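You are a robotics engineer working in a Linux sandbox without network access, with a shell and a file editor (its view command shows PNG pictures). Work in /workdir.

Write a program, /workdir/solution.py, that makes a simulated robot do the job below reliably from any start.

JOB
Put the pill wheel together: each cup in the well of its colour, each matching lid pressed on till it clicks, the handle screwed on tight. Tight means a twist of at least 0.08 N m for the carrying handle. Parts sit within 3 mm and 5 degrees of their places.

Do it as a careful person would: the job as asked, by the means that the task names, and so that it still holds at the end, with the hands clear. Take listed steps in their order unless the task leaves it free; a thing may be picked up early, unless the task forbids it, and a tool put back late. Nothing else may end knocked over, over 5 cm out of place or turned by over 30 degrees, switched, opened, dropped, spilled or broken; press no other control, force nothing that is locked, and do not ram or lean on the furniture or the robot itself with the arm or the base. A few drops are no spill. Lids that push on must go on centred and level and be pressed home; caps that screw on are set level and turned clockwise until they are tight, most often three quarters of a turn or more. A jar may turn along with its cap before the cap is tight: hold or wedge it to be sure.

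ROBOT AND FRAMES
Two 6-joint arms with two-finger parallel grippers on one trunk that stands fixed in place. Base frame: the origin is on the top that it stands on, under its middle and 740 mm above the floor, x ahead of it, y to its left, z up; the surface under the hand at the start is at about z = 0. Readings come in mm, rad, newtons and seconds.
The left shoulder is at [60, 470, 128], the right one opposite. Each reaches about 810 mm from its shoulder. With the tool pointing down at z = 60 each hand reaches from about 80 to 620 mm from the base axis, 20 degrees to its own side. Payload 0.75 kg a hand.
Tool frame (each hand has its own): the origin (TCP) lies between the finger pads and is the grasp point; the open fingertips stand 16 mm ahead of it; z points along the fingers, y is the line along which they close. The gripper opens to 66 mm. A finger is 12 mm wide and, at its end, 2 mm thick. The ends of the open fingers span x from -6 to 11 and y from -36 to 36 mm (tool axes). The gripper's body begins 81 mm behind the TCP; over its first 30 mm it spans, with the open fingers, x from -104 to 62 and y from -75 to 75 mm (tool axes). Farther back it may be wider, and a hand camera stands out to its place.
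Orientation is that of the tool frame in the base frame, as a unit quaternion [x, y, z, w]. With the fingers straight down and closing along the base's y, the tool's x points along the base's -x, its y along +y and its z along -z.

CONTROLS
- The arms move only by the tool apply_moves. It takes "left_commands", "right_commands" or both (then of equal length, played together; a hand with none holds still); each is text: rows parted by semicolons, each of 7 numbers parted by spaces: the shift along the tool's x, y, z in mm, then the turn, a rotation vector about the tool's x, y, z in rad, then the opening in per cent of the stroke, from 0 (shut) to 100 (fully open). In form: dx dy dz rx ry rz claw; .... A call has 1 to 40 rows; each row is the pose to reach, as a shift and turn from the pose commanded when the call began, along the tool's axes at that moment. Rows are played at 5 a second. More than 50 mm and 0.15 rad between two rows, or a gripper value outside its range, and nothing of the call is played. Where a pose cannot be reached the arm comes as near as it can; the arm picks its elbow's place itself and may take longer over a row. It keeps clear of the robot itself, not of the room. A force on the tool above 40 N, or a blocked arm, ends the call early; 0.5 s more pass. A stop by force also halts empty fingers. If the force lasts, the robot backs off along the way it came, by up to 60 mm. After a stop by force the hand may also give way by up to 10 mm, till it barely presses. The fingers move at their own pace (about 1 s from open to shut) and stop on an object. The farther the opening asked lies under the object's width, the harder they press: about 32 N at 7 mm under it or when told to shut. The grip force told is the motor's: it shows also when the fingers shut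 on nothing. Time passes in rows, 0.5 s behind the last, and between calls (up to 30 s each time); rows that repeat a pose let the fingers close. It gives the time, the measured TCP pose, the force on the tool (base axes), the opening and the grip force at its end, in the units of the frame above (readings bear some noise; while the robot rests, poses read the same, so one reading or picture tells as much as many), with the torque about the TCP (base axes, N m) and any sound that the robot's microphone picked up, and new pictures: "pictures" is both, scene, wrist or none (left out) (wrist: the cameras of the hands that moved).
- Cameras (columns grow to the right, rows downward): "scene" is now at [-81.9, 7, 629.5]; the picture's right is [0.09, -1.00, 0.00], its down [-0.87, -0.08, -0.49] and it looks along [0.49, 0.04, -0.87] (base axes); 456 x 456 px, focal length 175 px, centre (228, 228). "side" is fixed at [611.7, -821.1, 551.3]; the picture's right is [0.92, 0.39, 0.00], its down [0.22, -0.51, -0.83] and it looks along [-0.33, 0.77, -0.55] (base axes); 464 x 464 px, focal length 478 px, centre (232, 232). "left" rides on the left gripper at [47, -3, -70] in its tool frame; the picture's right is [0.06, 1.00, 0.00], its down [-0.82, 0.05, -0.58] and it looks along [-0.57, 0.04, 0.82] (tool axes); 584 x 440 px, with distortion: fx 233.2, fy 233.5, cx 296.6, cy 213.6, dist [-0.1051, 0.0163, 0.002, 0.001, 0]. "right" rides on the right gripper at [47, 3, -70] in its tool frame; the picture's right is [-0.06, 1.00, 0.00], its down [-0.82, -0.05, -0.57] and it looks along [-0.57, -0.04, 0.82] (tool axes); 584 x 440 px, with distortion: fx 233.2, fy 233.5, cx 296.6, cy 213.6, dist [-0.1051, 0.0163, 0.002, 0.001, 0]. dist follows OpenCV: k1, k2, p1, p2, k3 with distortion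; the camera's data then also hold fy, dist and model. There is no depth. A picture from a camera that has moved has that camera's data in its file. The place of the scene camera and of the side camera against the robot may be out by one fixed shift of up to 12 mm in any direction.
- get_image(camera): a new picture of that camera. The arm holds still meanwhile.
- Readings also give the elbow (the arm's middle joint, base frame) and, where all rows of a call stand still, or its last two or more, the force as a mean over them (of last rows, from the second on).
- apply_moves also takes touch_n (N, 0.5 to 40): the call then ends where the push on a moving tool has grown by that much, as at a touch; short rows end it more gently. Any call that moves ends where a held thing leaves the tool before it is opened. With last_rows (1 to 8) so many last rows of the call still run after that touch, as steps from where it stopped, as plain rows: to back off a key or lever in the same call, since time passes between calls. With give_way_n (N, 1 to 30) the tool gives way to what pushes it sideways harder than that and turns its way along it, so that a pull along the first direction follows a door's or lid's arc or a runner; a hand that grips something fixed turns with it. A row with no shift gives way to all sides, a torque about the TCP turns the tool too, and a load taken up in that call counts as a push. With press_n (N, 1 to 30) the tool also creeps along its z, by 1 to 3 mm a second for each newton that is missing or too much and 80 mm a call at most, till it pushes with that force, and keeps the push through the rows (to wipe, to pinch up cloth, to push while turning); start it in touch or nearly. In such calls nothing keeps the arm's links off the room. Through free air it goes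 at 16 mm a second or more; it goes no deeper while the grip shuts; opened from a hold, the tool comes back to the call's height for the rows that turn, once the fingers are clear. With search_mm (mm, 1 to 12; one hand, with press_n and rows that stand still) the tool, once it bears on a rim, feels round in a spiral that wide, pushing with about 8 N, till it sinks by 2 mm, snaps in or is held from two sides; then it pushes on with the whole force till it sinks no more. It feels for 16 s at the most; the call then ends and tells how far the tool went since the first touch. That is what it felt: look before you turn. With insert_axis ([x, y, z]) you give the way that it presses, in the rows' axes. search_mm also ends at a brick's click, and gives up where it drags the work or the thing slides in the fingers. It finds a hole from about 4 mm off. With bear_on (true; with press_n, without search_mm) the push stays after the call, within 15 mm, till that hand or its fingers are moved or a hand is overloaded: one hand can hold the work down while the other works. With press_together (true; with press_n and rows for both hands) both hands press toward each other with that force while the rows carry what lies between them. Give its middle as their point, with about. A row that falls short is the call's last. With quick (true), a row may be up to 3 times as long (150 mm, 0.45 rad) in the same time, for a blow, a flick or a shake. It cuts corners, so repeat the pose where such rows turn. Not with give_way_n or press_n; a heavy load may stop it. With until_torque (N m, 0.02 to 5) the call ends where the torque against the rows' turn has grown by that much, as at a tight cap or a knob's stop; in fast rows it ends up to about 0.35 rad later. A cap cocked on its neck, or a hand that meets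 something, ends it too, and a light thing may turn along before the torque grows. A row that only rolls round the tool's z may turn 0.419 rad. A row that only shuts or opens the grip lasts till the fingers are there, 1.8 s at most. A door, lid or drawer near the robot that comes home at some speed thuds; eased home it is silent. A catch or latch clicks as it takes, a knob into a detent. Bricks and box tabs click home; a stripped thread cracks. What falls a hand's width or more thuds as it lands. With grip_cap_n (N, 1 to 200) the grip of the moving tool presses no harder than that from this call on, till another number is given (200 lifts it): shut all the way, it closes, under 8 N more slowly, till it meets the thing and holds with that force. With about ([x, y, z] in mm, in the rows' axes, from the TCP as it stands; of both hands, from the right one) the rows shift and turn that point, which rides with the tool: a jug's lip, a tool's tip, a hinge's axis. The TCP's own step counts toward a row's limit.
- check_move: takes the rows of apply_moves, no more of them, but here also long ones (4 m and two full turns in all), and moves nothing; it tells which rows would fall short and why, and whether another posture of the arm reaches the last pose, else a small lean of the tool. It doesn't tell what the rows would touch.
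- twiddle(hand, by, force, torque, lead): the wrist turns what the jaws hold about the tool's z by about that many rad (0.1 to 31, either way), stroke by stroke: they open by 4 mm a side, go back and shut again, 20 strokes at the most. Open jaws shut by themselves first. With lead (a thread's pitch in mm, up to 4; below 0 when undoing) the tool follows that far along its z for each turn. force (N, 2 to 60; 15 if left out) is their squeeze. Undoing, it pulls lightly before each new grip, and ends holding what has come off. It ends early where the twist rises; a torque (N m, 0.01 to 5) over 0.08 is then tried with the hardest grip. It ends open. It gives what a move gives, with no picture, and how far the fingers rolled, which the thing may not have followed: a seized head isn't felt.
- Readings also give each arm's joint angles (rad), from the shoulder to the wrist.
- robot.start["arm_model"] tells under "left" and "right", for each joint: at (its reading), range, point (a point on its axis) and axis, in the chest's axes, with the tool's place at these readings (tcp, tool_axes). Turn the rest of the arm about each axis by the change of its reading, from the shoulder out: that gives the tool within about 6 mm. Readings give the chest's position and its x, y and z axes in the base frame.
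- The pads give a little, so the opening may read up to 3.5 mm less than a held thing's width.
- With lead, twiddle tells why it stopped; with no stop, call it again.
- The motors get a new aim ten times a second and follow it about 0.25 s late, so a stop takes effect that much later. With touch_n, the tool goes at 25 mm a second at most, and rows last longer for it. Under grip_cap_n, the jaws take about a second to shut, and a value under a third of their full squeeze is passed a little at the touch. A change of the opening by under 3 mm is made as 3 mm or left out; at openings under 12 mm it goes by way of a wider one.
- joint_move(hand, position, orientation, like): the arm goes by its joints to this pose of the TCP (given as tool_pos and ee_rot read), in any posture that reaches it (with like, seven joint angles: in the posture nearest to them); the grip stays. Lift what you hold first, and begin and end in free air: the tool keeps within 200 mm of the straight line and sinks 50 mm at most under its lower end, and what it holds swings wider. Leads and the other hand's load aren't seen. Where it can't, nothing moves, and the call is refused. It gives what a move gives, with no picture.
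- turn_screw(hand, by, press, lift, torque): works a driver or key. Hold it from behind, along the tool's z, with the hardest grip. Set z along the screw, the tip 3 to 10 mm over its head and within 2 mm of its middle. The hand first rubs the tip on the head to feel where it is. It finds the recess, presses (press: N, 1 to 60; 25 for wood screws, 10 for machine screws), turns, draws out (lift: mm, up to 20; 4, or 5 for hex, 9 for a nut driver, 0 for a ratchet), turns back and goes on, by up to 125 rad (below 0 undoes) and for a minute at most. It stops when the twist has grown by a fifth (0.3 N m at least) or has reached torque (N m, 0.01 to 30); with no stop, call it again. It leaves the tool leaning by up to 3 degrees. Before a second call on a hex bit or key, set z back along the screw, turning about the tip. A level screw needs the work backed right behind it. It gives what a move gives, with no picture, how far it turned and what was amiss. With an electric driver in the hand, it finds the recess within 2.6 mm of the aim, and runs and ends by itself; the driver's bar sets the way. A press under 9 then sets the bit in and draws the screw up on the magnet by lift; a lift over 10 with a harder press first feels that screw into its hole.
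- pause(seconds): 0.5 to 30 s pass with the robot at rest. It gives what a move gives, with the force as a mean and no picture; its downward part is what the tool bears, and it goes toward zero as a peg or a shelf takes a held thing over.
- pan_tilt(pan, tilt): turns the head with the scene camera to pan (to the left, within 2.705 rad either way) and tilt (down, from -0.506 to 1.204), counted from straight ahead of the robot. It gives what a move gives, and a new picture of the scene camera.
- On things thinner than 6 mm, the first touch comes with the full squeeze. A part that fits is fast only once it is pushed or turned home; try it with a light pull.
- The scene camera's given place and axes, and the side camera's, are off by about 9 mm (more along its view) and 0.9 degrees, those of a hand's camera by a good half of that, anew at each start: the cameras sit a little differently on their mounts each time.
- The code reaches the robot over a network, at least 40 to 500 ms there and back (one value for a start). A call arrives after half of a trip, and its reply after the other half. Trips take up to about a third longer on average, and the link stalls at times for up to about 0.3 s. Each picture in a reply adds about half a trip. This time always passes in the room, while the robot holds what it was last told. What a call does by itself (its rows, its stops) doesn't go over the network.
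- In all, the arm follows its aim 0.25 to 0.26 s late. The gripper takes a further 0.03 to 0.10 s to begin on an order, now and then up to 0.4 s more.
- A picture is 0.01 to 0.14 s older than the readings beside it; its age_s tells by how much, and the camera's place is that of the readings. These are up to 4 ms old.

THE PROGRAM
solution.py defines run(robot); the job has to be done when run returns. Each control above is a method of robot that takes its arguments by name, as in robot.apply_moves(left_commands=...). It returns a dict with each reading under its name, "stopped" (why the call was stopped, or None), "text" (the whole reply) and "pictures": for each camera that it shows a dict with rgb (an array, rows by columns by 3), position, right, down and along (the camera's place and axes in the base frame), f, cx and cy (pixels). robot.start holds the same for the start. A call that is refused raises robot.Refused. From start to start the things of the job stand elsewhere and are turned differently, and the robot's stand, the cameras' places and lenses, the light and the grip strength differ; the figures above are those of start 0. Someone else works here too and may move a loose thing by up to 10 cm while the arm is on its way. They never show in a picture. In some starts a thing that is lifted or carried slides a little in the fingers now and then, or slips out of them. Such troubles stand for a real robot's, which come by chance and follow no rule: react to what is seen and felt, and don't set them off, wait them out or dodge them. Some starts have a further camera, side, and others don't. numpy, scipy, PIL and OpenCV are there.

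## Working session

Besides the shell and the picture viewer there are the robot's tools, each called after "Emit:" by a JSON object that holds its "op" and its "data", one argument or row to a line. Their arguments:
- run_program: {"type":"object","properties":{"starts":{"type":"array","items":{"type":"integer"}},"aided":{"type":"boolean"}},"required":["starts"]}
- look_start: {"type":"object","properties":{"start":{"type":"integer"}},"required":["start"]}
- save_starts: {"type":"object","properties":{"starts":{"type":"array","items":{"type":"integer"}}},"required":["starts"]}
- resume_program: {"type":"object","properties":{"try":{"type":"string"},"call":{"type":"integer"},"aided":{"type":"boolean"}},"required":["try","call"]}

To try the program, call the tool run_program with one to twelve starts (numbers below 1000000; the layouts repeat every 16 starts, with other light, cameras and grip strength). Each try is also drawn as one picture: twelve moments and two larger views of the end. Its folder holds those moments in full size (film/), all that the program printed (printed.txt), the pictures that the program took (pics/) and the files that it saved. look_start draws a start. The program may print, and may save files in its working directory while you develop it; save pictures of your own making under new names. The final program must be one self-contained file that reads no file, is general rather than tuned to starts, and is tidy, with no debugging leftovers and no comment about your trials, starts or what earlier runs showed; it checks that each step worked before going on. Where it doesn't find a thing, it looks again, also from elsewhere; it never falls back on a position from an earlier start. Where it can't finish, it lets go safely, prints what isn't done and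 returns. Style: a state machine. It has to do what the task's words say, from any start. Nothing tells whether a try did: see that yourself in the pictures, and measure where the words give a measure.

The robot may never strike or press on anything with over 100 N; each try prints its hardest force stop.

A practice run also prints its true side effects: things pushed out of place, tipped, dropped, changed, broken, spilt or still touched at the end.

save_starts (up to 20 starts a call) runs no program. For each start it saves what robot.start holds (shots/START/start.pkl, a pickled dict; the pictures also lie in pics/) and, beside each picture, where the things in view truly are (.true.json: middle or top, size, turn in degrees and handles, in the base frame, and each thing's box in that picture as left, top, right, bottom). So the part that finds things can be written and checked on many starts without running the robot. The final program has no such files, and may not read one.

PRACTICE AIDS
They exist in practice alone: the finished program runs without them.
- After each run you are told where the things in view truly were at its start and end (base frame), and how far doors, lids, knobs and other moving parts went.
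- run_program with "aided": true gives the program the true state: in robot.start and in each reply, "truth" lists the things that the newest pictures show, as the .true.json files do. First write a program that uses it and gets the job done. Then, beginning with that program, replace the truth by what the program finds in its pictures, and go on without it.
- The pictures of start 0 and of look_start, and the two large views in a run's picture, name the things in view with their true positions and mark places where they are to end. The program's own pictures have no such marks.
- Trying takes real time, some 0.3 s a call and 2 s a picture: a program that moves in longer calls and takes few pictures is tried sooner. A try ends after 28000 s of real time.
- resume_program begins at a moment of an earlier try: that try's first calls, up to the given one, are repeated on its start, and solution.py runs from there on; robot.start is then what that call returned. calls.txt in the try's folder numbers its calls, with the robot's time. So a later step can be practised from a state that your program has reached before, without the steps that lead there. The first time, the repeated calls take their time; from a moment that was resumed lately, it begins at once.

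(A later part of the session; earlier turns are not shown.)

View /tmp/a.png

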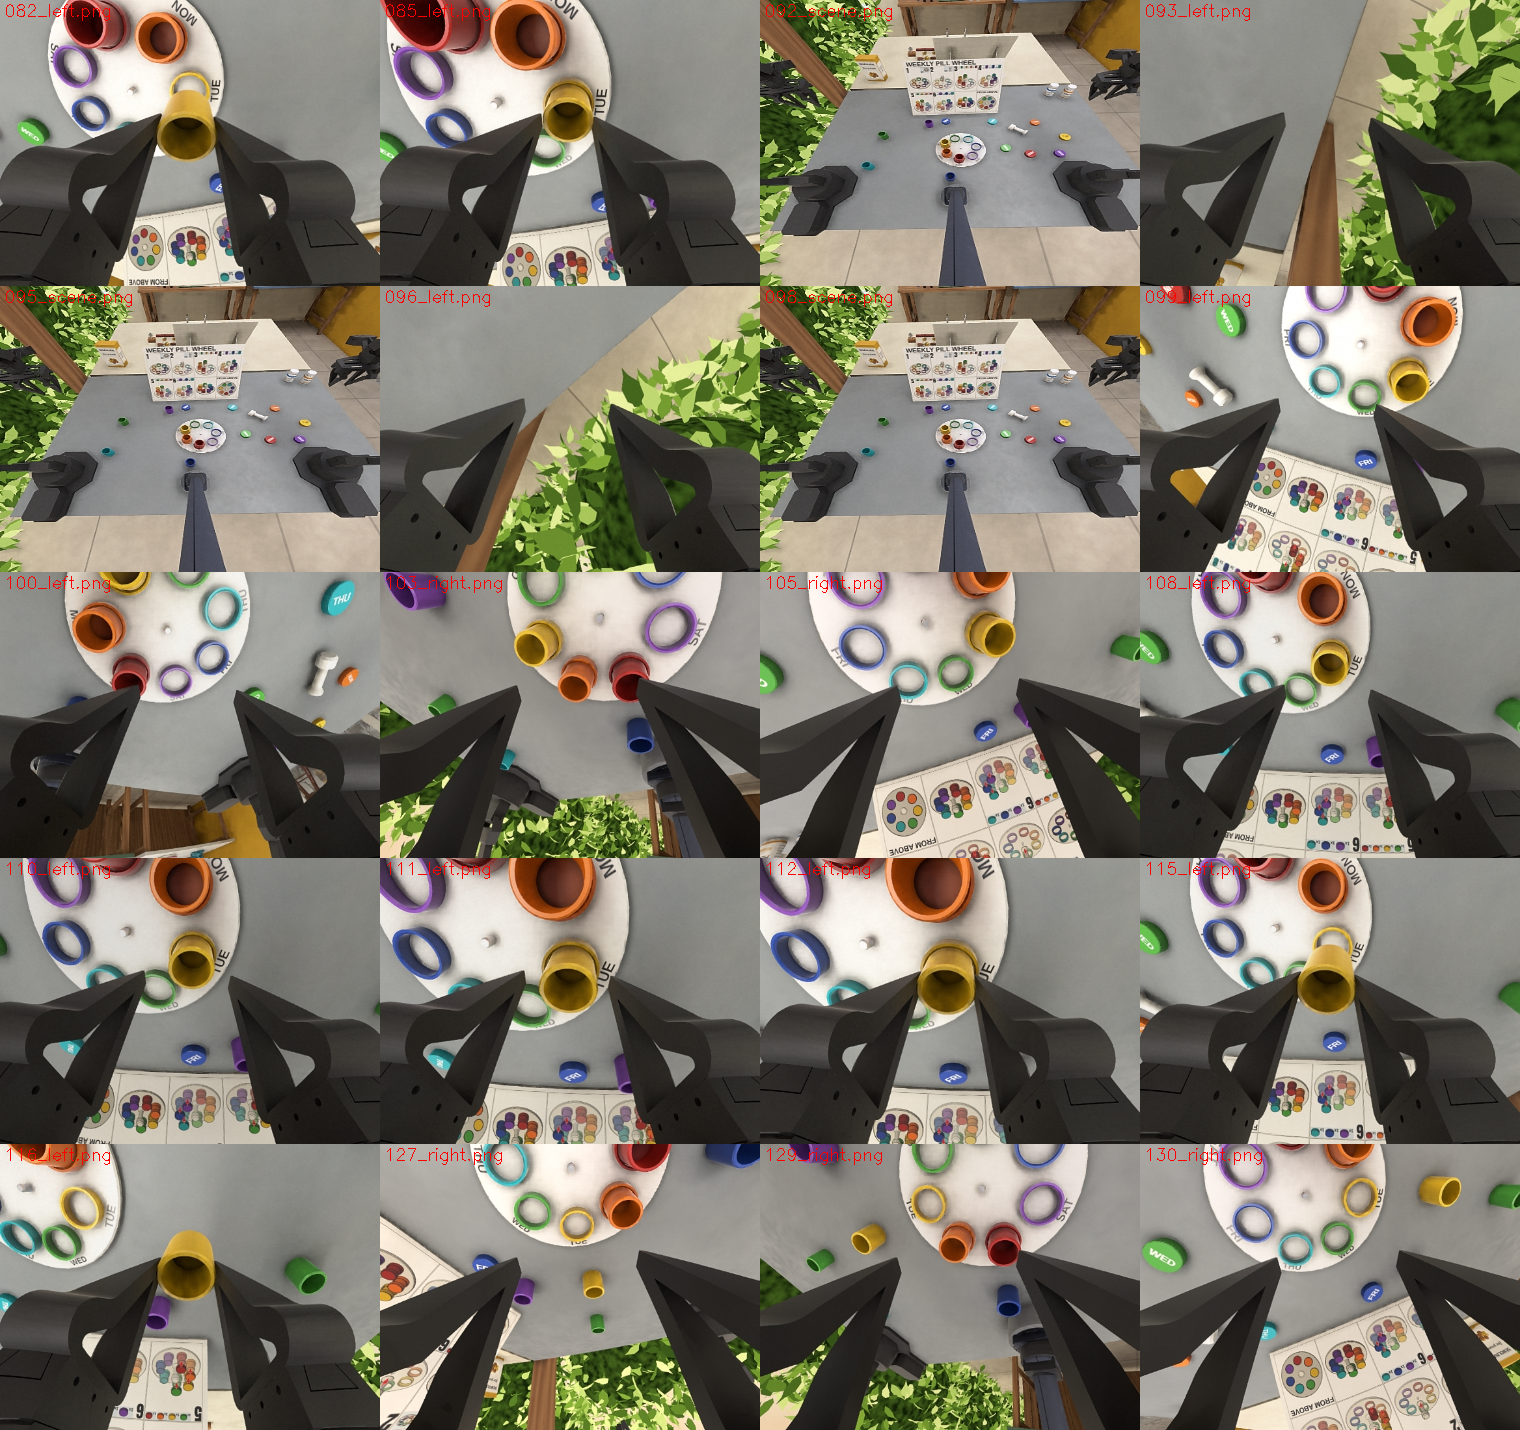

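```bash
cd /workdir && for d in runs/043_* runs/044_*; do echo "$(basename $d) head_looks=$(grep -c pan_tilt $d/calls.txt) lines=$(wc -l < $d/printed.txt) same=$(cmp -s $d/solution.py solution.py && echo y || echo n)"; done; grep -nE "truth|pickle|open\(|imwrite|sleep|TODO|debug" solution.py; grep -nE "^(import|from) " solution.py
```

```text
043_start300 head_looks=3 lines=1 same=y
043_start301 head_looks=4 lines=1 same=y
043_start302 head_looks=4 lines=1 same=y
043_start303 head_looks=3 lines=1 same=y
043_start304 head_looks=4 lines=1 same=y
043_start305 head_looks=3 lines=1 same=y
043_start306 head_looks=3 lines=1 same=y
043_start307 head_looks=3 lines=1 same=y
043_start308 head_looks=3 lines=1 same=y
043_start309 head_looks=3 lines=1 same=y
043_start310 head_looks=3 lines=1 same=y
043_start311 head_looks=3 lines=1 same=y
044_start135319 head_looks=3 lines=1 same=y
044_start15317 head_looks=3 lines=1 same=y
044_start245320 head_looks=3 lines=1 same=y
044_start25318 head_looks=3 lines=1 same=y
044_start312 head_looks=3 lines=1 same=y
044_start313 head_looks=3 lines=1 same=y
044_start314 head_looks=6 lines=2 same=y
044_start315 head_looks=4 lines=1 same=y
044_start5316 head_looks=3 lines=1 same=y
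044_start555321 head_looks=3 lines=1 same=y
044_start765322 head_looks=3 lines=1 same=y
044_start975323 head_looks=3 lines=1 same=y
7:from collections import Counter, namedtuple
8:from itertools import product
10:import cv2
11:import numpy as np
12:from scipy.optimize import minimize
13:from scipy.spatial.transform import Rotation
```

```bash
cd /workdir && python3 - <<'E'
import glob,cv2,numpy as np,os
rows=[]
for r in ('043_start301','043_start302','043_start304','044_start315'):
    fs=sorted(glob.glob(f'/workdir/runs/{r}/pics/*.png'))
    sc=[i for i,f in enumerate(fs) if 'scene' in f]
    k=sc[-1]
    t=[]
    for f in [fs[sc[-2]],fs[k-1],fs[k],fs[k+1]]:
        im=cv2.imread(f)
        if 'scene' in f: im=im[110:360,60:396]
        im=cv2.resize(im,(400,300)); cv2.putText(im,r[-3:]+' '+os.path.basename(f),(4,16),0,0.55,(0,0,255),1); t.append(im)
    rows.append(np.hstack(t))
cv2.imwrite('/tmp/a.png',np.vstack(rows))
E
```

```text
(no output)
```

View /tmp/a.png

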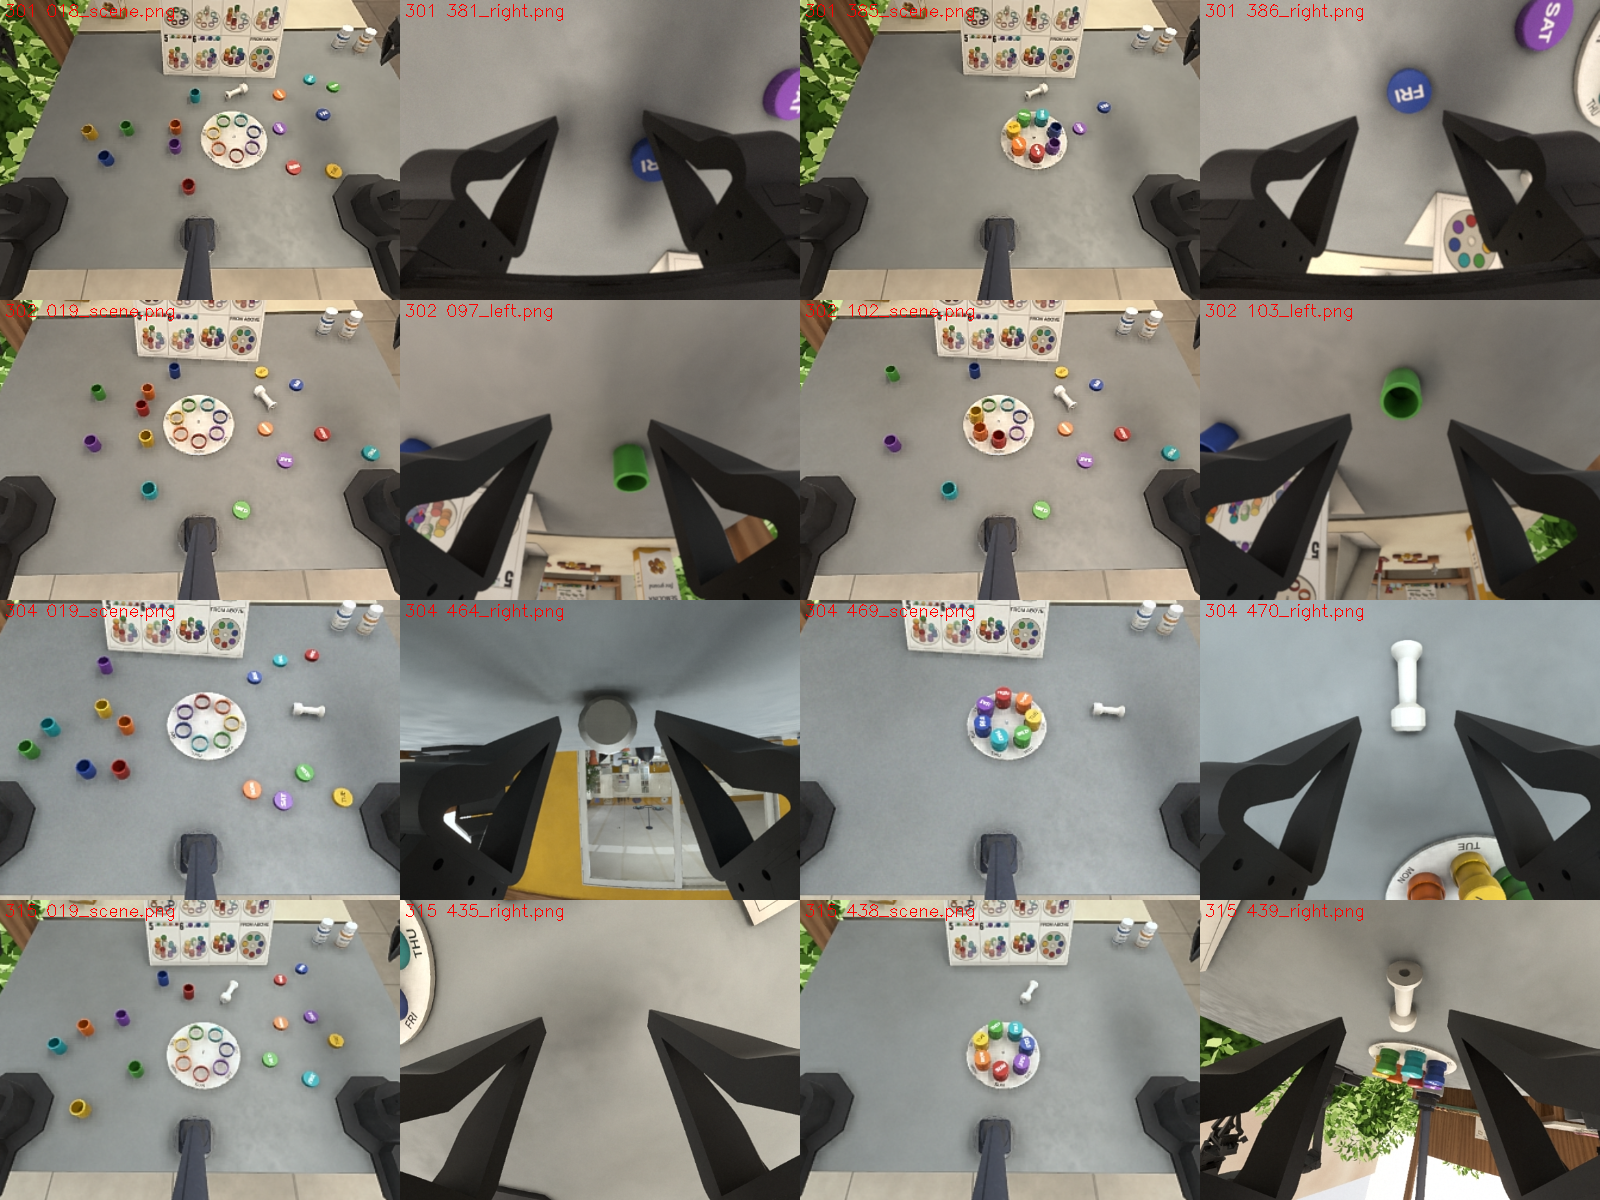

